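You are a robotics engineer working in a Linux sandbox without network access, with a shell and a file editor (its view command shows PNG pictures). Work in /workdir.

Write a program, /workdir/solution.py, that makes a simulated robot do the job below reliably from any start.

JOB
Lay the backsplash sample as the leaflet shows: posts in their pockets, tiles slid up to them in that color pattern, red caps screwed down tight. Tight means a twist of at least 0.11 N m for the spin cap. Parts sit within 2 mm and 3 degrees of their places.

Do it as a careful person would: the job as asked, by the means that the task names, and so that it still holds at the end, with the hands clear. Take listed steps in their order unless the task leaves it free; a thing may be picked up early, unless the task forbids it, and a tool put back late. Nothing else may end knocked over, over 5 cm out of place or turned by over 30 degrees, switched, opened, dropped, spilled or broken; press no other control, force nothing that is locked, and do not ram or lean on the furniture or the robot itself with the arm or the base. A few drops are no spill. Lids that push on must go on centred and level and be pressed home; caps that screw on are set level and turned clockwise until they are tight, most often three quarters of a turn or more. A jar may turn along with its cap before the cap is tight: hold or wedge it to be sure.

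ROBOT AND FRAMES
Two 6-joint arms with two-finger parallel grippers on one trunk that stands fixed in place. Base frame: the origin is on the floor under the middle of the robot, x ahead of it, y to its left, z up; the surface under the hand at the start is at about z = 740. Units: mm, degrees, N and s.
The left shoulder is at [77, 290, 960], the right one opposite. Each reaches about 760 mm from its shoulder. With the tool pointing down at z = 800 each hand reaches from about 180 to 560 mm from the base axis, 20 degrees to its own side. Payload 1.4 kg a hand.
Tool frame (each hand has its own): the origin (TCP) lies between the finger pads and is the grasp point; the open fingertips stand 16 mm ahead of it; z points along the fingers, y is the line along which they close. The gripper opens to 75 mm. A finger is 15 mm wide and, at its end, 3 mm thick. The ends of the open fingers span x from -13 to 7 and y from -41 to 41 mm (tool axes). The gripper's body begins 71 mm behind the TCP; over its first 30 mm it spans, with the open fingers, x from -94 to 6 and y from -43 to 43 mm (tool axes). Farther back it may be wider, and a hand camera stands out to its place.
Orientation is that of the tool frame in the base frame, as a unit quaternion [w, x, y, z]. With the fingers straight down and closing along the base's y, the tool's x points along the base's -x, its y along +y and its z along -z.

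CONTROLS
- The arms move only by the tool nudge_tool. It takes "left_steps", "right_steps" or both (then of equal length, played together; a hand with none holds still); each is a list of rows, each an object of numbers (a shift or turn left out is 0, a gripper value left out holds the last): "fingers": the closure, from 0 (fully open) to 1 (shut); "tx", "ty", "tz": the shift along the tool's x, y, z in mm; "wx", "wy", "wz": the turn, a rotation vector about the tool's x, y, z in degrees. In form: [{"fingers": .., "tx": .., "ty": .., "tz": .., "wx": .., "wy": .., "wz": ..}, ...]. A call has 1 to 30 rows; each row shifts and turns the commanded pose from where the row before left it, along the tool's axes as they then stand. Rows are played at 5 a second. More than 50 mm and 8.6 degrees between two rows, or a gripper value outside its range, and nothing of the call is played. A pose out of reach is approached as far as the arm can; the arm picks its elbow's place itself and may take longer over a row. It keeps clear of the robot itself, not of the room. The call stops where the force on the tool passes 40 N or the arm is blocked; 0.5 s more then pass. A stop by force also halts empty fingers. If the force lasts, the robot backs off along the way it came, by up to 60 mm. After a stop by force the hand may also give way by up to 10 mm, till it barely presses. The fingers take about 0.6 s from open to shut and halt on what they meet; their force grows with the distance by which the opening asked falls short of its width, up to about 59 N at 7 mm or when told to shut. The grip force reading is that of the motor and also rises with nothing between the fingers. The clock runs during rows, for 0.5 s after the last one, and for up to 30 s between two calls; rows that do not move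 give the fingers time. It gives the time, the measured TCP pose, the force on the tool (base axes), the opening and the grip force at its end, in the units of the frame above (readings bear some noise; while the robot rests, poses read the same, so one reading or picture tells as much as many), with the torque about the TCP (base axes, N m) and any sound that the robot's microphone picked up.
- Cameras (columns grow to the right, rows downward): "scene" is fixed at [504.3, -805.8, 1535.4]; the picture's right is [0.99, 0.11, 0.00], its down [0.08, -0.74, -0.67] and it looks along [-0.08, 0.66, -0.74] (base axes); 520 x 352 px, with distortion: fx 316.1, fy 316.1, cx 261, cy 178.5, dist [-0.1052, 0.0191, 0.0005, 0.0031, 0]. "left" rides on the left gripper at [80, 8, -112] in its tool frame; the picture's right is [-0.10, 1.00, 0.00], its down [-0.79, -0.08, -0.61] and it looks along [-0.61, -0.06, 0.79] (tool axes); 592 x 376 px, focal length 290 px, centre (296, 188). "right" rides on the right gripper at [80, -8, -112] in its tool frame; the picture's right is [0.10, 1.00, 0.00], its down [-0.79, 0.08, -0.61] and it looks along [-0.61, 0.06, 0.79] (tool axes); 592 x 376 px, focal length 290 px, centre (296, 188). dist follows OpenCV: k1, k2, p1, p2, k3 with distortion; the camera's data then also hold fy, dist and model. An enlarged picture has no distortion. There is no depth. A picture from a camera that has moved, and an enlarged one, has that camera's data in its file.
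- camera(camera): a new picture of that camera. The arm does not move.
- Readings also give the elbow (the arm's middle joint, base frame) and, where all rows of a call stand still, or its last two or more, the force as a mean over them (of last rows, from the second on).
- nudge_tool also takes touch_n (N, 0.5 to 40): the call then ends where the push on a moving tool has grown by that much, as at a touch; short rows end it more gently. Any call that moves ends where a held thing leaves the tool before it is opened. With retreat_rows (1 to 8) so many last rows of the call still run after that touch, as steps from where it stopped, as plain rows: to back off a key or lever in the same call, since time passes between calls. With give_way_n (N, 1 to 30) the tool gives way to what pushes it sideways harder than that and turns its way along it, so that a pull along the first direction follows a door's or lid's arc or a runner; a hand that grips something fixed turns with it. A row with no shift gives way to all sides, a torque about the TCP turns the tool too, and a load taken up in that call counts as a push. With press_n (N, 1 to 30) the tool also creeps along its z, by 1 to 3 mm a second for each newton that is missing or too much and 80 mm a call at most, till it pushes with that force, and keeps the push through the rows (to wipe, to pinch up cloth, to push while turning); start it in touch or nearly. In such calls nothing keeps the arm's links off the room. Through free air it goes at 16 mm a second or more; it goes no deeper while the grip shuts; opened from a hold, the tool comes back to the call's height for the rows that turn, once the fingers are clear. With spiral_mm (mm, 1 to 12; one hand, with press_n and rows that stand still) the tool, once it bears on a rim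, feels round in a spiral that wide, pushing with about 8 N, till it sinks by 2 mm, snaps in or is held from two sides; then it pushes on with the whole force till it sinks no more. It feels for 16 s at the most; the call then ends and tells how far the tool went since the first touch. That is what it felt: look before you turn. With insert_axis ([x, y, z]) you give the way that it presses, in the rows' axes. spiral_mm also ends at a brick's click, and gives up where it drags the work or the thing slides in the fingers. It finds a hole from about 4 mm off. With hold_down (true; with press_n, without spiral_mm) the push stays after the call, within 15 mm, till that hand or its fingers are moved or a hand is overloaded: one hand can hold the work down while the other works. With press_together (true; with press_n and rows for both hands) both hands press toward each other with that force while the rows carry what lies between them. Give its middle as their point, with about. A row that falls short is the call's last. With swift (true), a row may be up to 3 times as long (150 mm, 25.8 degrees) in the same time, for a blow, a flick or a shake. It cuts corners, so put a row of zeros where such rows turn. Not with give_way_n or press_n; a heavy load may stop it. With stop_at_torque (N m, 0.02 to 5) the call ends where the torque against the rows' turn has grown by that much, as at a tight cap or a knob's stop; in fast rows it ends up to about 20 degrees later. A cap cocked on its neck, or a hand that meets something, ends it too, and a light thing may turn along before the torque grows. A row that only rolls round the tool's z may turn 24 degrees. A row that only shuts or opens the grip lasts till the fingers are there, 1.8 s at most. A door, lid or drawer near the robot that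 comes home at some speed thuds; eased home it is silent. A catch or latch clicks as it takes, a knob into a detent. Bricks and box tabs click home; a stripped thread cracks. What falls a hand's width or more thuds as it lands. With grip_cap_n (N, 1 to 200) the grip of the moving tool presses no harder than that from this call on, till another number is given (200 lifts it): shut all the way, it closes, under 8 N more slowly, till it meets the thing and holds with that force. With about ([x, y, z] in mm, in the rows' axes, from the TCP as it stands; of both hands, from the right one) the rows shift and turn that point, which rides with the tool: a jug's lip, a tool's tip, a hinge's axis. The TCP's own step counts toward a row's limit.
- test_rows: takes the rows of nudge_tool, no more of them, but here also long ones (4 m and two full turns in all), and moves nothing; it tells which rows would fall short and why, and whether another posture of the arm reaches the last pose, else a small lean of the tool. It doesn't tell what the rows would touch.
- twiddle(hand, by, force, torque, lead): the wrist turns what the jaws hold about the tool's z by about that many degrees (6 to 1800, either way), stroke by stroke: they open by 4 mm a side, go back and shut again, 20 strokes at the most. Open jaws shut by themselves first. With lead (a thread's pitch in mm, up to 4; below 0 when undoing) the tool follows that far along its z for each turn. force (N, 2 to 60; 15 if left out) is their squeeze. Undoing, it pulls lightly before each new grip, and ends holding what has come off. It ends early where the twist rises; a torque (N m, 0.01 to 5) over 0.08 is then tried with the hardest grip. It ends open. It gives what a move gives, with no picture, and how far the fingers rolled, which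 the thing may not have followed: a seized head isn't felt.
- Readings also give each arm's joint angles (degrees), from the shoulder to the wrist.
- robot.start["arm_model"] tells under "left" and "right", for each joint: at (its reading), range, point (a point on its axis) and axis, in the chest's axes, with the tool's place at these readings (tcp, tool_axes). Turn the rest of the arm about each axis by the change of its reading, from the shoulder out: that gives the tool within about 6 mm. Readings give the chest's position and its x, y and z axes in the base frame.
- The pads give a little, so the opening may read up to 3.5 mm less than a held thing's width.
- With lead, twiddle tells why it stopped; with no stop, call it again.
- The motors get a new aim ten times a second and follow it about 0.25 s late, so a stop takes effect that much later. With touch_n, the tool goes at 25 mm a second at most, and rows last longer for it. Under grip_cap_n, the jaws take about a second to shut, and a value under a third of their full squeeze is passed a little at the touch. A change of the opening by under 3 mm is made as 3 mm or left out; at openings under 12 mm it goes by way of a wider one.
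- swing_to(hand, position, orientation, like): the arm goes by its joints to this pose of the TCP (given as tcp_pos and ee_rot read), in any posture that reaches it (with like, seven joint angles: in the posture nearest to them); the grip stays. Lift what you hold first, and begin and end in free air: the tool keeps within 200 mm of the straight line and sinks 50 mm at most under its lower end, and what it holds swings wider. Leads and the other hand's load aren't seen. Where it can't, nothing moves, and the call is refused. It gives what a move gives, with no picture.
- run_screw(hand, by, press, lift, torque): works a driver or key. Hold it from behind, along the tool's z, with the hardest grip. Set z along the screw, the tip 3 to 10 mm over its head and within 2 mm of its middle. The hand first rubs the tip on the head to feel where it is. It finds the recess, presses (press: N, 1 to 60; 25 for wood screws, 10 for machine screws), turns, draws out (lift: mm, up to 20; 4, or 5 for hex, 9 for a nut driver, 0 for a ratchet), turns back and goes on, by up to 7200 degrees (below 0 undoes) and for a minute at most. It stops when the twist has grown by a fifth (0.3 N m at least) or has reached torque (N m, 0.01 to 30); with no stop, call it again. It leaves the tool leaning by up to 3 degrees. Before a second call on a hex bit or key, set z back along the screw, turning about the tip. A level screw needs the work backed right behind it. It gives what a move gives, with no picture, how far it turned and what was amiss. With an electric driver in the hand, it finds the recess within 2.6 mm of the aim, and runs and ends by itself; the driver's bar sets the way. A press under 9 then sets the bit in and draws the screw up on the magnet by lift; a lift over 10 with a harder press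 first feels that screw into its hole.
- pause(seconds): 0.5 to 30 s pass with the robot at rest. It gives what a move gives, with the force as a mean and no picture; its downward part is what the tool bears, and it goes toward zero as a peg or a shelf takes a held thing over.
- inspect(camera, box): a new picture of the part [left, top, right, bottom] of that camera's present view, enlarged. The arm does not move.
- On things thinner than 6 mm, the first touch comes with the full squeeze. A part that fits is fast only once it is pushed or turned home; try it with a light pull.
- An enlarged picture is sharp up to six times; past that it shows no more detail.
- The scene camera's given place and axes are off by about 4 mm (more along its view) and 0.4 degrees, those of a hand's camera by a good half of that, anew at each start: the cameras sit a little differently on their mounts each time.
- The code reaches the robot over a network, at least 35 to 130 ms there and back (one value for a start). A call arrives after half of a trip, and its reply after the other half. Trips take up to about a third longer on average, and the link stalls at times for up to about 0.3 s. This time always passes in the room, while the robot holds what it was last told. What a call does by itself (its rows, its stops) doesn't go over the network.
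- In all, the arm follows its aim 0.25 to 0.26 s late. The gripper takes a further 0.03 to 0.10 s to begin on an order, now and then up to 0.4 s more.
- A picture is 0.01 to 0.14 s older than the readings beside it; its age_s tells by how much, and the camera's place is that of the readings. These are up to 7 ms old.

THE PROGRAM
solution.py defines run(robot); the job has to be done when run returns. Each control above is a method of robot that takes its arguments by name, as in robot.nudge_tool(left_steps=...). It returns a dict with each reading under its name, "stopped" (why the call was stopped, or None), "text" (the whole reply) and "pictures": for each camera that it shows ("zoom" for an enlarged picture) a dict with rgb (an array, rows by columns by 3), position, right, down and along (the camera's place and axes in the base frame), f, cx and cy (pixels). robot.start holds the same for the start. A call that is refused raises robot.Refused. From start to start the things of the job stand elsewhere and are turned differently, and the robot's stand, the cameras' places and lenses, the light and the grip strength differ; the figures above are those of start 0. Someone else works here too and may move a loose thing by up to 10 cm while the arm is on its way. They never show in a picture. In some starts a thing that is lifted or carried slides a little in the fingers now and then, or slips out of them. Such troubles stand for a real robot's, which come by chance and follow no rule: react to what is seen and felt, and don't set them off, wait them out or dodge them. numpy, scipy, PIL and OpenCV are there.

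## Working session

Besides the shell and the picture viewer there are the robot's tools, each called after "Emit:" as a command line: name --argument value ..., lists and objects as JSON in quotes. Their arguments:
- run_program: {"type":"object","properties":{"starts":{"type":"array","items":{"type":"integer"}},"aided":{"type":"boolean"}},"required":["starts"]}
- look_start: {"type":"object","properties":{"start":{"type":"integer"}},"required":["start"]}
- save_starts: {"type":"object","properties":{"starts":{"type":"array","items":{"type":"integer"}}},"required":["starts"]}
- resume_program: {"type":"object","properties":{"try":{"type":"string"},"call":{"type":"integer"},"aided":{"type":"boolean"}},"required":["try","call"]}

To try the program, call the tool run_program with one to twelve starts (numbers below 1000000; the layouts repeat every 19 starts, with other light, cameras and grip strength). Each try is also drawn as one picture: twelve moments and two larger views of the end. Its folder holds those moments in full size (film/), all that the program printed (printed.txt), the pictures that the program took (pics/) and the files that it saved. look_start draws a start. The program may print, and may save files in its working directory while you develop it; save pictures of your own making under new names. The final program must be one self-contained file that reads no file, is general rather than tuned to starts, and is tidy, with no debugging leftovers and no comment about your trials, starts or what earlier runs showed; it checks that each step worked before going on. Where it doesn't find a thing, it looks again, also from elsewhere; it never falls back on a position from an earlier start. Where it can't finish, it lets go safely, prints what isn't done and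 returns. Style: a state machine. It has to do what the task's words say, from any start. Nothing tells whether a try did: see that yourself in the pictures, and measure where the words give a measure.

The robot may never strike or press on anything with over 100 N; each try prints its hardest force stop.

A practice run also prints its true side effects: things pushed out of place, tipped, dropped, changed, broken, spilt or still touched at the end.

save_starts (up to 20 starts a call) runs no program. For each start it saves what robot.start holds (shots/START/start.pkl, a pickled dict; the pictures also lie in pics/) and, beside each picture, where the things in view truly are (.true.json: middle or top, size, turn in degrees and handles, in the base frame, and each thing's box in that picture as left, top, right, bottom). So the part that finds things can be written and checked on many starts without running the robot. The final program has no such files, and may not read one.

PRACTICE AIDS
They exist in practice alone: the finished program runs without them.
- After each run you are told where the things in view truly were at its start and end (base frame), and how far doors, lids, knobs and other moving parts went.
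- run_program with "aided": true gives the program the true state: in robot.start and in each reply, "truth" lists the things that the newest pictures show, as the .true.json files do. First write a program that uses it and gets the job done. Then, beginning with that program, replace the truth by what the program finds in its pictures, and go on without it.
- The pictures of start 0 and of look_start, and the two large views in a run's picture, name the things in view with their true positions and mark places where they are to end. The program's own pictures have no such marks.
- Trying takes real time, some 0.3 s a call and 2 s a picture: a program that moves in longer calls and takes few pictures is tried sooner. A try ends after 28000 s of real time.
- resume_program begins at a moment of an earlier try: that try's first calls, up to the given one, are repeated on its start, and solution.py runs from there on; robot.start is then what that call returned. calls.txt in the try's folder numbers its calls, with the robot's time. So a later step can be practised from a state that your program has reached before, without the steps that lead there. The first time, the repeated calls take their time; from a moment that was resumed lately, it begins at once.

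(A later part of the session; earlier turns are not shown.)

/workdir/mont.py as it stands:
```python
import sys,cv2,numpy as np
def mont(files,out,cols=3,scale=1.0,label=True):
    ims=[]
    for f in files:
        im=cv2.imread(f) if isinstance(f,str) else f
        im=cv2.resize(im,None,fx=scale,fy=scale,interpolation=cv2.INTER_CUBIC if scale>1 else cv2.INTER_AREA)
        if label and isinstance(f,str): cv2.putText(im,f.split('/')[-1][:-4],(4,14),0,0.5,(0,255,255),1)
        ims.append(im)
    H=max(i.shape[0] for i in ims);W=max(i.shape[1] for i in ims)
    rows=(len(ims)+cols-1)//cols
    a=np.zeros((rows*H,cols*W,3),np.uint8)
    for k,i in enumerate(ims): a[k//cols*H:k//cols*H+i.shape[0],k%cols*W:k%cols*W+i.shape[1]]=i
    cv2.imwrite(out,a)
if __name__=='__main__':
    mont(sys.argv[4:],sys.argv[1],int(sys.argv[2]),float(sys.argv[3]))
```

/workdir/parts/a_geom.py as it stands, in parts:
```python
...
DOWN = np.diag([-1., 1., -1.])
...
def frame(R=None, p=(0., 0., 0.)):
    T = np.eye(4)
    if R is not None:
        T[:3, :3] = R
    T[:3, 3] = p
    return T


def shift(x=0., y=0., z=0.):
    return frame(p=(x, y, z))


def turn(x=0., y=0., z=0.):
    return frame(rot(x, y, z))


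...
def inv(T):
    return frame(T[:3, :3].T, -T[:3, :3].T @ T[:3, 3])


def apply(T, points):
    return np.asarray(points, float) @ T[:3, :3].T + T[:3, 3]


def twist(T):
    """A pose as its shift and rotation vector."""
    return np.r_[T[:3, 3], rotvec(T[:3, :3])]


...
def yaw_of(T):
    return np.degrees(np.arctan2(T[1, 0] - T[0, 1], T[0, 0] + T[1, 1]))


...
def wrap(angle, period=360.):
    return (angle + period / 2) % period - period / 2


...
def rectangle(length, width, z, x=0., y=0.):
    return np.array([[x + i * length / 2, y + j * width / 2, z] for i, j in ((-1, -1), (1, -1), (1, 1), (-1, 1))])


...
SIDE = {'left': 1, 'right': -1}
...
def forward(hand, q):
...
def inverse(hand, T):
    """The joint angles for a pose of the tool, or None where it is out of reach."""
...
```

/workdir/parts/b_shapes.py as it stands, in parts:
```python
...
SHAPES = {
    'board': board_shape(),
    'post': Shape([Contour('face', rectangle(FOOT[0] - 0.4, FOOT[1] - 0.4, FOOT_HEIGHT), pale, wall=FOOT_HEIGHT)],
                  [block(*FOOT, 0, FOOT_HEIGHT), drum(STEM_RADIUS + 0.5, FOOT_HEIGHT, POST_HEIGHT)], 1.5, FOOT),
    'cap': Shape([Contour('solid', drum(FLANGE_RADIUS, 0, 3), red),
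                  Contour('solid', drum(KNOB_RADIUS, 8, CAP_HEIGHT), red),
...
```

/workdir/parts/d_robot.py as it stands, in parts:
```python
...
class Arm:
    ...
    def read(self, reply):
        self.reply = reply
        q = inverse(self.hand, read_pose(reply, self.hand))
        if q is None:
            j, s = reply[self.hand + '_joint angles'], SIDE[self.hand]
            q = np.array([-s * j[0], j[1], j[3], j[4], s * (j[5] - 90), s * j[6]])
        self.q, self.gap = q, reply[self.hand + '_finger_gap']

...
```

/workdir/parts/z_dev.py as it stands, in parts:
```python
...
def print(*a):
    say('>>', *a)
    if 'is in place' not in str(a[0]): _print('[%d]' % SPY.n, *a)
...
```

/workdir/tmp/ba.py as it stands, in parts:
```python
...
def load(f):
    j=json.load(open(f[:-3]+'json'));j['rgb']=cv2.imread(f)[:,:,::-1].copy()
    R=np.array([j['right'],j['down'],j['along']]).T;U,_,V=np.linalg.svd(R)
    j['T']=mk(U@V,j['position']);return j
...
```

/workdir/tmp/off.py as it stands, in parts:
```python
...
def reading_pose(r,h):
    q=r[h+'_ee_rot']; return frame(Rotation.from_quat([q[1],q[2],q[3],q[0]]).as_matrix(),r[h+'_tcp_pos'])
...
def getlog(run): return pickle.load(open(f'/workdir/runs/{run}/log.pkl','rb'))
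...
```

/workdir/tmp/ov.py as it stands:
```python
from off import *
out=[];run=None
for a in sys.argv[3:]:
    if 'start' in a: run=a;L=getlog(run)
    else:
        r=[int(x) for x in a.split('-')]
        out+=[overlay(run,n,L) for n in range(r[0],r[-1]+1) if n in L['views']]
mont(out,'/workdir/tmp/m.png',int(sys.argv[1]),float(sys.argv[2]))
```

View /workdir/tmp/m.png

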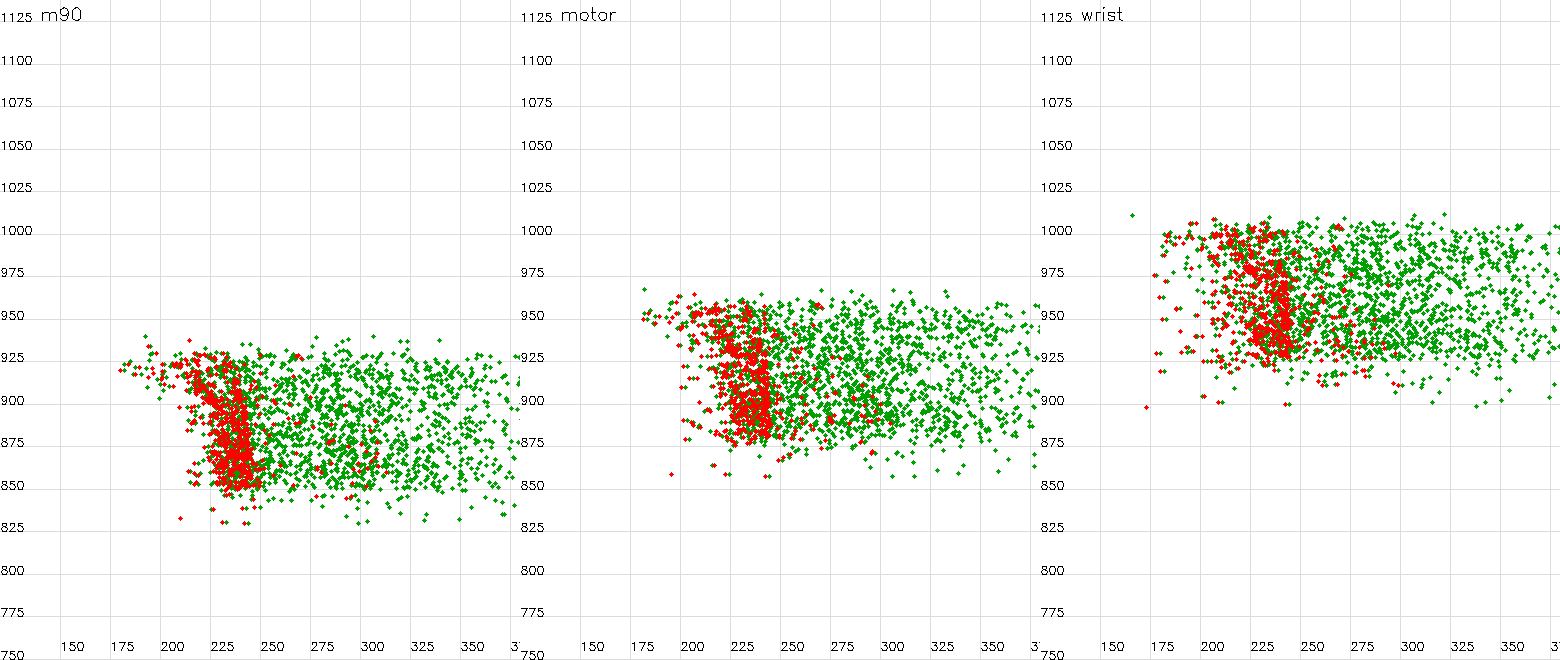

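```bash
cd /workdir/tmp && cat > body4.py <<'E'
from off import *
from scipy.optimize import least_squares
data=pickle.load(open('body.pkl','rb'))
Ts=np.array([d[2] for d in data]);lab=np.array([d[3] for d in data]);st=np.array([d[0] for d in data]);sh=np.array([d[4] for d in data])
ys=np.array([SIDE[d[1]] for d in data])
def room(p,K,Ts=Ts):
    x0,z0=p[:2];out=[]
    for k in range(K):
        cx,cy,cz,r=p[2+4*k:6+4*k]
        for s in((1,-1)):
            c=Ts[:,:3,:3]@(cx,s*cy,cz)+Ts[:,:3,3]
            out.append(np.hypot(np.maximum(c[:,0]-x0,0),np.maximum(c[:,2]-z0,0))+np.minimum(0,np.maximum(c[:,0]-x0,c[:,2]-z0))-r)
    return np.min(out,0)
def res(p,K,m):
    r=room(p,K);return (np.where(lab==1,np.maximum(r+0.5,0),np.maximum(0.5-r,0)))[m]
rng=np.random.default_rng(0)
for s in (None,0,1,2,3):
  m=np.ones(len(lab),bool) if s is None else st==s
  for K in ((1,2,3,4) if s is None else (3,)):
    best=None
    for t in range(12):
        p=np.r_[160,850,np.array([(-44,5,-100,70),(0,2,0,30),(80,2,-112,30),(-30,5,-50,50)][:K]).ravel()]+rng.normal(0,12,2+4*K)
        o=least_squares(res,p,args=(K,m),loss='soft_l1',max_nfev=80)
        if best is None or o.cost<best.cost: best=o
    r=res(best.x,K,m);print(s,K,round(best.cost),best.x[:2],best.x[2:].reshape(-1,4).round().tolist(),'err>2:',(r>2).sum(),'>5:',(r>5).sum(),'max',r.max().round(1))
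E
python3 body4.py
```

```text
None 1 3786 [194.68 863.58] [[-38.0, -1.0, -69.0, 40.0]] err>2: 369 >5: 218 max 75.9
None 2 3169 [184.77 858.53] [[-41.0, 4.0, -78.0, 49.0], [-14.0, 21.0, -34.0, 15.0]] err>2: 273 >5: 146 max 75.8
None 3 670 [144.88 851.41] [[-82.0, -52.0, -63.0, 30.0], [-18.0, 27.0, -50.0, 57.0], [82.0, -1.0, -127.0, 35.0]] err>2: 116 >5: 34 max 41.3
None 4 591 [145.39 853.78] [[-83.0, -53.0, -64.0, 29.0], [-4.0, -27.0, -8.0, 39.0], [82.0, 1.0, -129.0, 34.0], [-20.0, -26.0, -56.0, 57.0]] err>2: 99 >5: 23 max 38.1
0 3 217 [170.   860.74] [[-50.0, 20.0, -82.0, 47.0], [-5.0, 42.0, -29.0, 10.0], [64.0, -0.0, -127.0, 26.0]] err>2: 44 >5: 15 max 34.9
1 3 141 [141.8 851.2] [[-87.0, -56.0, -60.0, 28.0], [-17.0, 29.0, -46.0, 57.0], [85.0, 0.0, -127.0, 35.0]] err>2: 26 >5: 7 max 31.5
2 3 101 [127.67 842.75] [[-80.0, -49.0, -63.0, 52.0], [-15.0, -35.0, -46.0, 67.0], [99.0, 0.0, -120.0, 38.0]] err>2: 26 >5: 7 max 11.8
3 3 202 [181.07 865.47] [[-77.0, 39.0, -62.0, 6.0], [-19.0, 15.0, -53.0, 31.0], [105.0, 25.0, -105.0, -20.0]] err>2: 26 >5: 13 max 32.0
```

```bash
cd /workdir/tmp && cat > body5.py <<'E'
exec(open('body4.py').read().split('rng=')[0])
rng=np.random.default_rng(1)
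from multiprocessing import Pool
def go(a):
    K,t=a;rng=np.random.default_rng(t);m=np.ones(len(lab),bool)
    base=[(-82,50,-63,30),(-18,27,-50,57),(82,1,-127,35),(0,30,0,30),(-44,20,-150,60),(-80,45,-110,30),(60,20,-90,30)][:K]
    p=np.r_[145,851,np.array(base).ravel()]+rng.normal(0,8,2+4*K)
    o=least_squares(res,p,args=(K,m),loss='soft_l1',max_nfev=100);return o.cost,o.x
with Pool(6) as P:
  for K in(5,6,7):
    c,x=min(P.map(go,[(K,t) for t in range(18)]),key=lambda a:a[0]);r=res(x,K,np.ones(len(lab),bool))
    print(K,round(c),x[:2],x[2:].reshape(-1,4).round().tolist(),'err>2:',(r>2).sum(),'>5:',(r>5).sum(),'max',r.max().round(1))
for i in np.argsort(-r)[:25]:
    T=Ts[i];q=inverse(data[i][1],T);print(data[i][:2],lab[i],round(r[i],1),sh[i],T[:3,3],'x',T[:3,0],'z',T[:3,2],q.round())
E
nproc; python3 body5.py
```

```text
2
5 591 [145.41 853.83] [[-83.0, 53.0, -64.0, 29.0], [-20.0, 26.0, -56.0, 57.0], [82.0, 1.0, -129.0, 34.0], [-4.0, 27.0, -8.0, 39.0], [-21.0, -28.0, -151.0, 14.0]] err>2: 100 >5: 23 max 38.1
6 584 [144.72 853.44] [[-83.0, 54.0, -63.0, 28.0], [-20.0, 26.0, -56.0, 58.0], [82.0, -1.0, -129.0, 34.0], [-2.0, 31.0, -11.0, 36.0], [-41.0, -3.0, -153.0, 40.0], [-88.0, 39.0, -101.0, 17.0]] err>2: 100 >5: 21 max 38.7
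7 561 [134.79 848.23] [[-82.0, 52.0, -63.0, 41.0], [-3.0, 49.0, -55.0, 42.0], [92.0, 8.0, -126.0, 34.0], [-14.0, 23.0, -26.0, 61.0], [-55.0, 1.0, -150.0, 46.0], [-69.0, 48.0, -129.0, 9.0], [65.0, -0.0, -82.0, 2.0]] err>2: 89 >5: 27 max 37.7
(3, 'right') 1 37.7 6.0 [ 219.54 -268.29  838.42] x [-1.   -0.07  0.  ] z [ 0.  0. -1.] [ 10.  -4. 143.  41.  -0.  -6.]
(3, 'left') 1 35.6 3.0 [229.64 226.76 829.81] x [-0.94  0.22 -0.27] z [ 0.26 -0.06 -0.96] [-23. -14. 152.  26.   3.  10.]
(3, 'left') 1 33.3 9.0 [218.4  308.45 836.75] x [-0.98 -0.19  0.  ] z [ 0.  0. -1.] [  5.  -5. 144.  41.  -0.   6.]
(0, 'right') 1 33.0 6.0 [ 219.48 -293.29  837.77] x [-0.97  0.25  0.  ] z [ 0.  0. -1.] [ -1.  -5. 144.  41.  -0. -13.]
(1, 'left') 1 31.6 3.0 [222.66 329.59 826.15] x [-0.93 -0.37  0.  ] z [ 0.  0. -1.] [ 13.  -2. 144.  38.  -0.   9.]
(3, 'right') 1 24.5 6.0 [ 205.15 -289.54  806.42] x [-0.99  0.07  0.1 ] z [-0.1   0.01 -0.99] [  2.   4. 146.  36.   1.  -6.]
(0, 'left') 1 23.9 4.0 [210.81 304.68 820.74] x [-0.98  0.21  0.  ] z [ 0.  0. -1.] [ -1.  -4. 148.  36.  -0. -11.]
(3, 'right') 1 23.1 5.0 [ 208.17 -283.44  797.65] x [-0.99  0.14  0.  ] z [ 0.  0. -1.] [  3.   0. 151.  29.  -0. -11.]
(1, 'right') 1 19.0 6.0 [ 201.93 -312.29  813.69] x [-0.99 -0.13  0.07] z [-0.07 -0.01 -1.  ] [ -1.  -0. 147.  37.  -1.   9.]
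(3, 'right') 1 18.9 5.0 [ 209.18 -242.79  811.99] x [-0.94 -0.35  0.  ] z [-0.01  0.04 -1.  ] [ 19.  -0. 147.  33.   2.   2.]
(3, 'right') 1 13.0 5.0 [ 212.71 -321.13  816.4 ] x [-0.83  0.55 -0.08] z [ 0.07 -0.04 -1.  ] [-12.  -8. 152.  32.  -2. -21.]
(2, 'left') 2 8.6 0.0 [248.44 -17.68 761.39] x [-0.52  0.72 -0.46] z [ 0.27 -0.37 -0.89] [-60.  28. 128.  -3.   3.   5.]
(0, 'right') 1 6.9 4.0 [295.29  -6.27 807.77] x [ 0.81 -0.41  0.42] z [ 0.51  0.15 -0.84] [ 68.  25. 132.   2. -25.  95.]
(0, 'right') 1 6.1 3.0 [ 265.23 -190.27  761.34] x [-0.73  0.69  0.  ] z [ 0.24  0.26 -0.93] [ 11.  12. 158.  -7.  12. -56.]
(1, 'right') 2 6.1 0.0 [182.82  72.44 790.92] x [-0.94  0.34  0.  ] z [-0.09 -0.23 -0.97] [ 66.  50.  78.  66.  -1. -86.]
(2, 'right') 1 6.0 7.0 [224.98  33.28 810.2 ] x [ 0.46 -0.85 -0.25] z [-0.12  0.22 -0.97] [ 64.  29. 107.  35.  12.  54.]
(0, 'right') 2 5.9 0.0 [ 182.32 -166.59  810.5 ] x [-0.97  0.23  0.  ] z [ 0.  0. -1.] [ 37.   1. 147.  33.  -0. -50.]
(2, 'right') 1 5.8 8.0 [ 204.09 -323.72  822.95] x [-0.8  0.6  0. ] z [ 0.  0. -1.] [-16.  -6. 149.  37.  -0. -21.]
(1, 'right') 0 5.8 0.0 [235.64 102.2  819.76] x [ 0.95 -0.31  0.  ] z [ 0.  0. -1.] [72. 44. 81. 55. -0. 90.]
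(2, 'left') 2 5.8 0.0 [181.42  80.65 815.3 ] x [-0.98  0.19  0.  ] z [-0.   -0.01 -1.  ] [-54.  14. 129.  37.  -0.  43.]
(2, 'right') 1 5.7 5.0 [220.96 -79.26 801.23] x [ 0.43 -0.77 -0.47] z [-0.23  0.41 -0.88] [ 46.  11. 138.  23.  27.  71.]
(3, 'right') 0 5.7 0.0 [ 182.95 -221.6   839.79] x [-0.94 -0.   -0.35] z [ 0.35  0.   -0.94] [ 36. -32. 160.  36. -12. -34.]
(3, 'right') 1 5.4 3.0 [ 229.86 -133.19  815.29] x [ 0.37 -0.92 -0.14] z [-0.05  0.13 -0.99] [ 49.   6. 138.  33.   7.  63.]
(1, 'right') 1 5.3 5.0 [ 197.49 -238.12  827.87] x [-0.61  0.75  0.26] z [-0.39 -0.   -0.92] [  7.  13. 135.  54.   3. -55.]
(2, 'right') 0 5.1 0.0 [ 208.17 -293.2   820.66] x [-0.05 -0.99  0.15] z [-0.19 -0.14 -0.97] [ 22.   3. 145.  45.  -3.  64.]
```

```bash
cd /workdir && for s in 0 6 12 2; do echo == $s; awk '/rear/{exit} {print}' runs/015_start$s/log.txt | grep -E "route|MEASURE|PUT|track post|>>" | cut -c1-170; done; python3 - <<'E'
import pickle
L=pickle.load(open('/workdir/runs/015_start0/log.pkl','rb'))
print([l for l in L['log'] if l['n']==339][0]['r'].keys())
E
```

```text
== 0
[15 21s] route left post from [294.6 173.1 751.2] cost 0.00 left grip [-3.  0. 31.] pitch 0 
[21 33s]  track post [ 1.7 -0.8 -1.  -1.7  2.5 -0.5] s1.00 l106
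[25 40s] PUT left
[27 43s]  track post [-1.7  0.5 -0.8  0.7 -1.4  0. ] s0.97 l102
[30 44s]  track post [ 0.2  0.   0.5  0.7 -1.9  0.2] s1.00 l105
[36 48s]  track post [ 0.   0.   0.3  0.  -0.6  0. ] s1.00 l105
[47 60s]  track post [  3.9  -0.1   4.8  -0.2 -12.6   0.3] s1.00 l138
[47 60s]  MEASURE left post [  3.9  -0.1   4.8  -0.2 -12.6   0.3]
[47 60s] >> The left post does not sit as it should.
[47 60s] route left post from [342.7 -34.9 755.3] cost 0.00 left grip [-3.  0. 31.] pitch 0 
[52 66s]  track post [0.6 0.6 0.3 0.2 1.  0.1] s1.00 l120
[57 73s] PUT left
[59 76s]  track post [-1.5 -0.2 -0.3 -0.3 -0.6 -0.8] s0.92 l99
[65 80s]  track post [ 0.9  0.1  0.2 -2.9 -2.4  0.4] s0.92 l98
[69 82s]  track post [ 0.  -0.1  0.2  3.4  3.  -0.4] s1.00 l106
[75 87s]  track post [ 0.   0.1 -0.  -0.3 -0.3 -0. ] s1.00 l106
[80 90s]  track post [-0.  -0.   0.   0.3  0.1  0.1] s1.00 l106
[91 101s]  track post [ 0.5 -0.6 -0.2  0.1 -0.5  0. ] s1.00 l128
[91 101s]  MEASURE left post [ 0.5 -0.6 -0.2  0.1 -0.5  0. ]
[91 101s] >> The left post is in place.
[91 101s] route right post from [ 390.2 -515.2  745.2] cost 0.00 right grip [-3.  0. 31.] pitch 0 
[96 112s]  track post [ 1.6 -0.6 -1.1  0.  -0.2  0.4] s1.00 l120
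[98 116s] PUT right
[100 121s]  track post [-0.9  0.5 -0.  -0.6 -3.6 -0.5] s1.00 l106
[105 125s]  track post [ 0.9 -0.  -0.3  1.   3.2  0.4] s1.00 l105
[111 129s]  track post [-0.1  0.   0.1  0.2  0.1  0.2] s1.00 l105
[116 132s]  track post [-0. -0.  0.  0. -0. -0.] s1.00 l105
[127 144s]  track post [-0.6  1.7  2.4  4.7 -0.1  0.1] s1.00 l129
[127 144s]  MEASURE right post [-0.6  1.7  2.4  4.7 -0.1  0.1]
[127 144s] >> The right post does not sit as it should.
[127 144s] route right post from [ 411.  -167.6  752.9] cost 0.00 right grip [-3.  0. 31.] pitch 0 
[131 148s]  track post [ 0.7 -0.3 -1.7  0.2 -1.7 -0.2] s1.00 l122
[134 154s] PUT right
[136 156s]  track post [-1.5  1.3  1.7 -0.4 -3.3 -0.3] s1.00 l108
[142 160s]  track post [ 0.8 -0.1 -0.2  0.7  3.   0.3] s1.00 l108
[145 162s]  track post [-0.   0.  -0.   0.3  0.2  0.2] s1.00 l108
[148 163s]  track post [-0.  -0.   0.1 -0.   0.  -0. ] s1.00 l108
[159 174s]  track post [-0.5  0.7 -0.2 -0.  -0.  -0.1] s1.00 l128
[159 174s]  MEASURE right post [-0.5  0.7 -0.2 -0.  -0.  -0.1]
[159 174s] >> The right post is in place.
== 6
[15 22s] route left post from [341.6 362.4 745.4] cost 0.00 left grip [-3.  0. 31.] pitch 0 
[20 34s]  track post [-0.6  1.5 -0.8  0.1  3.   0.3] s1.00 l122
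[22 38s] PUT left
[24 43s]  track post [-0.1  0.9  0.8  1.1 -2.  -0.1] s0.96 l102
[28 46s]  track post [ 1.  -0.  -0.1 -0.6  2.5 -0.2] s1.00 l105
[34 50s]  track post [ 0.  -0.  -0.   0.  -0.   0.1] s1.00 l105
[40 54s]  track post [-0.1  0.   0.1 -0.1  0.2 -0.1] s1.00 l105
[46 58s]  track post [ 0.  -0.  -0.   0.1 -0.1  0.1] s1.00 l105
[61 75s]  track post [-0.7  0.4  0.  -0.   0.4 -0.1] s0.99 l126
[61 75s]  MEASURE left post [-0.7  0.4  0.  -0.   0.4 -0.1]
[61 75s] >> The left post is in place.
[61 75s] route right post from [ 428.9 -422.3  743.4] cost 0.00 right grip [-3.  0. 31.] pitch 0 
[66 88s]  track post [-0.2 -0.1 -0.5 -0.3 -0.4 -0. ] s1.00 l114
[69 94s] PUT right
[72 103s]  track post [ 0.1  2.8  0.8  0.9 -0.7  0.1] s0.90 l96
[78 108s]  track post [-0.  -0.1  0.1 -0.  -0.1 -0. ] s1.00 l106
[89 120s]  track post [-0.5 -0.5 -0.1 -0.5 -0.3 -0.1] s0.98 l126
[89 120s]  MEASURE right post [-0.5 -0.5 -0.1 -0.5 -0.3 -0.1]
[89 120s] >> The right post is in place.
== 12
[15 22s] route left post from [256.6 341.7 747.4] cost 0.00 left grip [-3.  0. 31.] pitch 0 
[21 33s]  track post [-0.1 -0.6  0.2  0.8 -1.2  0.2] s1.00 l108
[26 41s] PUT left
[28 46s]  track post [-0.9  0.3 -0.3  0.2  0.2  0.3] s0.94 l99
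[33 49s]  track post [-0.  -0.   0.1  0.1 -0.1  0.1] s1.00 l105
[44 62s]  track post [-0.4 -0.5 -0.1  0.2  0.7 -0.3] s1.00 l128
[44 62s]  MEASURE left post [-0.4 -0.5 -0.1  0.2  0.7 -0.3]
[44 62s] >> The left post is in place.
[44 62s] route right post from [ 319.5 -375.5  749.9] cost 0.00 right grip [-3.  0. 31.] pitch 0 
[50 74s]  track post [ 0.7 -1.7  0.4 -1.2  0.  -0.5] s1.00 l114
[55 81s] PUT right
[57 87s]  track post [-0.3 -0.6  0.7 -0.3 -0.4  3.1] s0.86 l90
[62 90s]  track post [-0.1  0.   0.2  0.1  0.3  0. ] s1.00 l105
[73 102s]  track post [-1.3  2.7  4.6 -0.1  0.1  0.8] s1.00 l128
[73 102s]  MEASURE right post [-1.3  2.7  4.6 -0.1  0.1  0.8]
[73 102s] >> The right post does not sit as it should.
[73 102s] route right post from [ 344.6 -117.3  755.1] cost 0.00 right grip [-3.  0. 31.] pitch 0 
[77 106s]  track post [-0.1  0.  -0.4 -0.7 -0.6 -0.3] s1.00 l111
[80 112s] PUT right
[82 114s]  track post [-0.2  0.8 -0.3  0.8 -0.1  0.1] s0.82 l87
[88 119s]  track post [-0.  -0.   0.1 -0.1 -0.3 -0.1] s1.00 l106
[99 131s]  track post [-0.4 -0.5 -0.1 -0.2  0.2  0.1] s0.99 l126
[99 131s]  MEASURE right post [-0.4 -0.5 -0.1 -0.2  0.2  0.1]
[99 131s] >> The right post is in place.
== 2
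[15 21s] route right post from [407.9 379.4 746.2] cost 0.00 left grip [-3.  0. 31.] pitch 0 
[20 33s]  track post [ 0.3 -0.2 -0.8 -0.1 -0.6 -0.1] s1.00 l111
[22 37s] PUT left
[25 46s]  track post [-0.5  0.9  0.2  0.4  0.2  0.3] s1.00 l105
[31 50s]  track post [-0.  -0.   0.2 -0.3 -0.3 -0.1] s1.00 l105
[36 53s]  track post [ 0.   0.  -0.1 -0.1 -0.1 -0. ] s1.00 l105
[47 64s]  track post [-1.   0.5 -0.3  0.   0.1 -0.1] s0.99 l126
[47 64s]  MEASURE right post [-1.   0.5 -0.3  0.   0.1 -0.1]
[47 64s] >> The right post is in place.
[47 64s] route left post from [ 496.7 -427.7  749. ] cost 0.00 right grip [-3.  0. 31.] pitch 0 
[52 76s]  track post [ 1.2 -1.1 -1.   0.4 -1.   0.1] s1.00 l122
[57 83s] PUT right
[59 87s]  track post [-1.3  2.2  0.8  0.6 -0.6 -0.3] s1.00 l106
[65 92s]  track post [-0.1 -0.   0.2 -0.3  0.1 -0.1] s1.00 l106
[76 103s]  track post [ 0.   0.3 -0.1  0.1 -0.1 -0.1] s1.00 l128
[76 103s]  MEASURE left post [ 0.   0.3 -0.1  0.1 -0.1 -0.1]
[76 103s] >> The left post is in place.
dict_keys(['stopped', 'text', 't', 'left_tcp_pos', 'left_ee_rot', 'left_wrist_force', 'left_moment', 'left_finger_gap', 'left_finger_force', 'left_joint angles', 'left_elbow', 'right_tcp_pos', 'right_ee_rot', 'right_wrist_force', 'right_moment', 'right_finger_gap', 'right_finger_force', 'right_joint angles', 'right_elbow', 'right hand out of reach, approached as far as the arm can', "right joints allow a turn about the tool's z of", 'chest position', 'chest axes'])
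```

```bash
cd /workdir/tmp && cat > pv.py <<'E'
# held thing's pose on the board, per call, from the last in-hand fit and board fit
from off import *
np.set_printoptions(precision=1)
run=sys.argv[1];a,b=int(sys.argv[2]),int(sys.argv[3]);kind=sys.argv[4];sx=float(sys.argv[5])
L=getlog(run)
F=[f for f in L['fits'] if f['views'][0]['n']<=a]
fp=[f for f in F if f['kind']==kind][-1];fb=[f for f in F if f['kind']=='board'][-1]
v=fp['views'][0];h=v['hand'];err=inverse(h,v['tool'])-v['q']
grip=inv(fp['res']['pose'])@v['tool'];B=fb['res']['pose']@shift(sx)
vb=fb['views'][0];err=inverse(h,vb['tool'])-vb['q']
print('grip',twist(inv(DOWN4:=frame(DOWN))@grip))
for l in L['log']:
    if a-2<=l['n']<=b and 'left_tcp_pos' in l['r'] and l['name']=='nudge_tool':
        r=l['r'];P=inv(B)@forward(h,inverse(h,reading_pose(r,h))+err)@inv(grip)
        if abs(wrap(yaw_of(P)))>90: P=P@turn(z=180)
        c=apply(P,rectangle(*(SHAPES[kind].size),0))
        print(l['n'],twist(P),'corners z',c[:,2],'F',B[:3,:3].T@r[h+'_wrist_force'],r[h+'_finger_gap'])
E
echo FAIL; python3 pv.py 015_start0 37 44 post -76.4;  python3 pv.py 015_start0 117 124 post 76.4; python3 pv.py 015_start12 63 70 post 76.4; echo OK; python3 pv.py 015_start0 81 88 post -76.4; python3 pv.py 015_start12 34 41 post -76.4;python3 pv.py 015_start2 66 73 post -76.4; python3 ov.py 3 0.9 015_start0 36 37 47 015_start12 62 63 73
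```

```text
FAIL
grip [  1.6   0.6 -31.2   1.3   3.9   0.2]
35 [ 2.   0.8  8.1  5.1 -5.5 -0.1] corners z [ 4.5  7.8 11.7  8.4] F [-3.5 -1.4 -0.8] 9.3
38 [ 1.5  0.6  3.8  5.  -4.9 -0.1] corners z [0.4 3.3 7.1 4.2] F [-0.6 -0.7  3.3] 9.3
39 [ 2.1 -1.7  3.9  5.4 -6.  -0.2] corners z [0.1 3.7 7.8 4.2] F [3.5 1.3 3.1] 9.3
40 [ 1.6 -2.9  3.3  5.9 -6.5  0.1] corners z [-0.8  3.   7.5  3.7] F [2.7 0.7 4. ] 9.3
41 [ 1.1 -1.1  4.1  0.6 -1.2 -0.2] corners z [3.5 4.2 4.7 4. ] F [-5.  -1.2  2.9] 9.3
42 [ 2.  -0.6  5.3  0.9 -1.3 -0. ] corners z [4.6 5.4 6.1 5.3] F [ 0.4 -0.2  1.4] 9.3
43 [ 0.1 -1.4  3.2  0.9 -0.9 -0.2] corners z [2.6 3.1 3.8 3.2] F [2.3 0.1 0.6] 28.1
44 [-0.2 -1.9 30.1  0.8 -0.6 -0.3] corners z [29.6 29.9 30.6 30.2] F [-0.2 -0.2 -1.3] 28.1
grip [  4.6   0.3 -28.9   0.4   0.4   0.1]
115 [ 1.2  2.7  7.1  5.2 -4.9  0.2] corners z [ 3.6  6.6 10.6  7.6] F [-1.   0.2  1.4] 9.0
118 [ 0.8  3.2  1.4  5.3 -4.8  0.3] corners z [-2.   0.9  4.9  2. ] F [-0.8 -1.1  4.5] 9.0
119 [-0.3  3.9  1.5  5.3 -5.1 -0.1] corners z [-2.   1.   5.1  2.1] F [1.4 1.2 2.4] 9.0
120 [-3.   2.1  1.2  6.3 -5.4 -0.1] corners z [-2.8  0.4  5.3  2.1] F [0.9 2.5 1.5] 9.0
121 [-2.3  1.1  0.8  1.1 -0.2  0.1] corners z [0.3 0.4 1.3 1.2] F [-0.2 -3.5  3.6] 9.0
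122 [-2.5  1.   1.1  1.2 -0.3  0.1] corners z [0.6 0.7 1.7 1.5] F [-0.4 -2.7  1.1] 9.0
123 [-2.3  1.1  1.2  1.2 -0.3  0.1] corners z [0.7 0.8 1.8 1.6] F [0.3 1.1 0.4] 28.1
124 [-2.1 -1.4 29.8  0.9 -0.3  0.1] corners z [29.4 29.6 30.2 30.1] F [ 0.3 -1.4 -1.8] 28.1
grip [  3.7   0.2 -30.8   0.1   0.2   3. ]
61 [ 1.2  1.6  7.6  4.9 -5.3  0.4] corners z [ 4.2  7.3 11.1  7.9] F [ 0.8 -1.  -0.8] 9.0
64 [-0.2  3.5  4.   5.2 -4.9  0.3] corners z [0.6 3.5 7.5 4.6] F [-0.6  0.2  6.1] 9.0
65 [-2.1  1.6  4.1  5.7 -5.3  0.1] corners z [0.4 3.5 7.9 4.7] F [0.2 0.7 5.2] 9.0
66 [-2.7  0.9  4.3  6.3 -5.7  0.1] corners z [0.3 3.6 8.4 5.1] F [0.3 1.9 6.7] 9.0
67 [-1.4  2.1  0.3  1.2 -0.8  0.1] corners z [-0.4  0.1  1.   0.5] F [-0.1  1.3  6.9] 9.0
68 [-1.1  2.3  1.1  1.3 -0.9  0.1] corners z [0.3 0.8 1.9 1.3] F [-0.5  0.3  1.2] 9.0
69 [-0.9  1.9  1.4  1.2 -0.9  0.1] corners z [0.7 1.2 2.1 1.6] F [ 0.5 -1.4  0.7] 28.1
70 [-0.5  1.2 30.5  1.2 -1.1  0.1] corners z [29.7 30.4 31.3 30.6] F [ 0.4 -0.  -1.1] 28.1
OK
grip [  1.    0.2 -31.2   0.   -0.1  -0.7]
79 [ 1.4  2.1  6.3  5.3 -5.   0. ] corners z [2.8 5.8 9.8 6.8] F [ 0.1  0.4 -1.3] 8.7
82 [ 1.5  2.1  2.   5.1 -5.2  0. ] corners z [-1.5  1.6  5.5  2.4] F [-3.5 -1.1  2.1] 8.7
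83 [ 2.5  0.2  3.   5.3 -5.9 -0. ] corners z [-0.8  2.7  6.8  3.2] F [3.8 0.1 1.3] 8.7
84 [-1.2 -2.5  0.4  5.5 -5.9 -0. ] corners z [-3.5  0.1  4.3  0.8] F [4.  1.5 0.9] 8.7
85 [-1.8 -1.5 -3.8  0.6 -0.8  0.1] corners z [-4.3 -3.8 -3.3 -3.8] F [-4.  -0.8  1.2] 8.7
86 [-0.4 -0.8 -1.6  0.8 -1.   0.1] corners z [-2.2 -1.6 -1.  -1.6] F [ 1.6  0.6 -0. ] 8.7
87 [-0.4 -1.  -1.8  0.7 -1.1  0.1] corners z [-2.4 -1.8 -1.2 -1.8] F [-0.6  0.4 -0.6] 27.8
88 [ 0.4 -0.1 27.4  0.9 -1.1  0.1] corners z [26.7 27.4 28.1 27.4] F [ 0.4 -0.1 -0.3] 27.8
grip [  4.3   0.2 -30.9   0.4   0.3   0.3]
32 [ 1.7  2.3  7.   5.1 -5.1  0.1] corners z [ 3.6  6.6 10.5  7.5] F [-0.5  0.7  0.1] 9.0
35 [ 2.7  3.1  2.8  5.4 -5.3 -0. ] corners z [-0.9  2.2  6.4  3.3] F [-0.7 -0.8  3.3] 9.0
36 [ 0.7  4.2  2.8  5.7 -5.5  0.1] corners z [-1.   2.3  6.6  3.4] F [2.4 2.7 3.5] 9.0
37 [ 0.6  3.4  3.1  6.9 -6.3  0.2] corners z [-1.4  2.3  7.6  3.9] F [1.6 2.  1.2] 9.0
38 [-2.1 -1.8 -3.4  0.7 -0.3 -0.6] corners z [-3.7 -3.6 -3.  -3.2] F [-2.7 -1.4  1.4] 9.0
39 [-1.9 -0.7 -2.6  0.8 -0.4 -0.5] corners z [-3.  -2.8 -2.2 -2.4] F [0.2 1.2 1.1] 9.0
40 [-2.6 -1.7 -3.7  0.7 -0.4 -0.5] corners z [-4.  -3.8 -3.3 -3.5] F [ 1.2  1.6 -0.2] 28.1
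41 [-4.4 -3.3 24.8  0.5 -0.1 -0.5] corners z [24.6 24.7 25.1 25. ] F [-1.9  0.8 -1. ] 28.1
grip [  1.2   0.  -27.9   0.    0.7  -0.3]
64 [ 0.8  2.5  5.6  5.  -4.9 -0.2] corners z [2.3 5.2 9.  6.1] F [ 0.4 -4.8 -0.7] 9.1
67 [ 0.9  0.9  0.8  4.6 -5.  -0. ] corners z [-2.5  0.5  4.   1. ] F [-0.6  0.4  2.7] 9.1
68 [-1.3 -1.3  1.   5.3 -5.1  0.2] corners z [-2.6  0.4  4.5  1.5] F [0.4 0.1 2.1] 9.1
69 [-2.2 -1.6  0.9  5.8 -5.   0.2] corners z [-2.8  0.2  4.6  1.6] F [-0.5  5.1  1. ] 9.1
70 [-1.8 -1.6  0.2  0.5 -0.2  0.1] corners z [-0.   0.1  0.4  0.3] F [ 0.8 -1.7  0.2] 9.1
71 [-2.5  0.4 -1.   0.7 -0.1  0.1] corners z [-1.3 -1.3 -0.7 -0.8] F [-0.8  0.2  0. ] 9.1
72 [-2.  -1.   1.1  0.6 -0.2  0.1] corners z [0.8 0.9 1.4 1.3] F [-0.7  3.2 -0.3] 28.1
73 [-2.3 -0.8 28.7  0.6 -0.1  0.1] corners z [28.5 28.5 29.  28.9] F [-0.1  0.5 -0.5] 28.1
```

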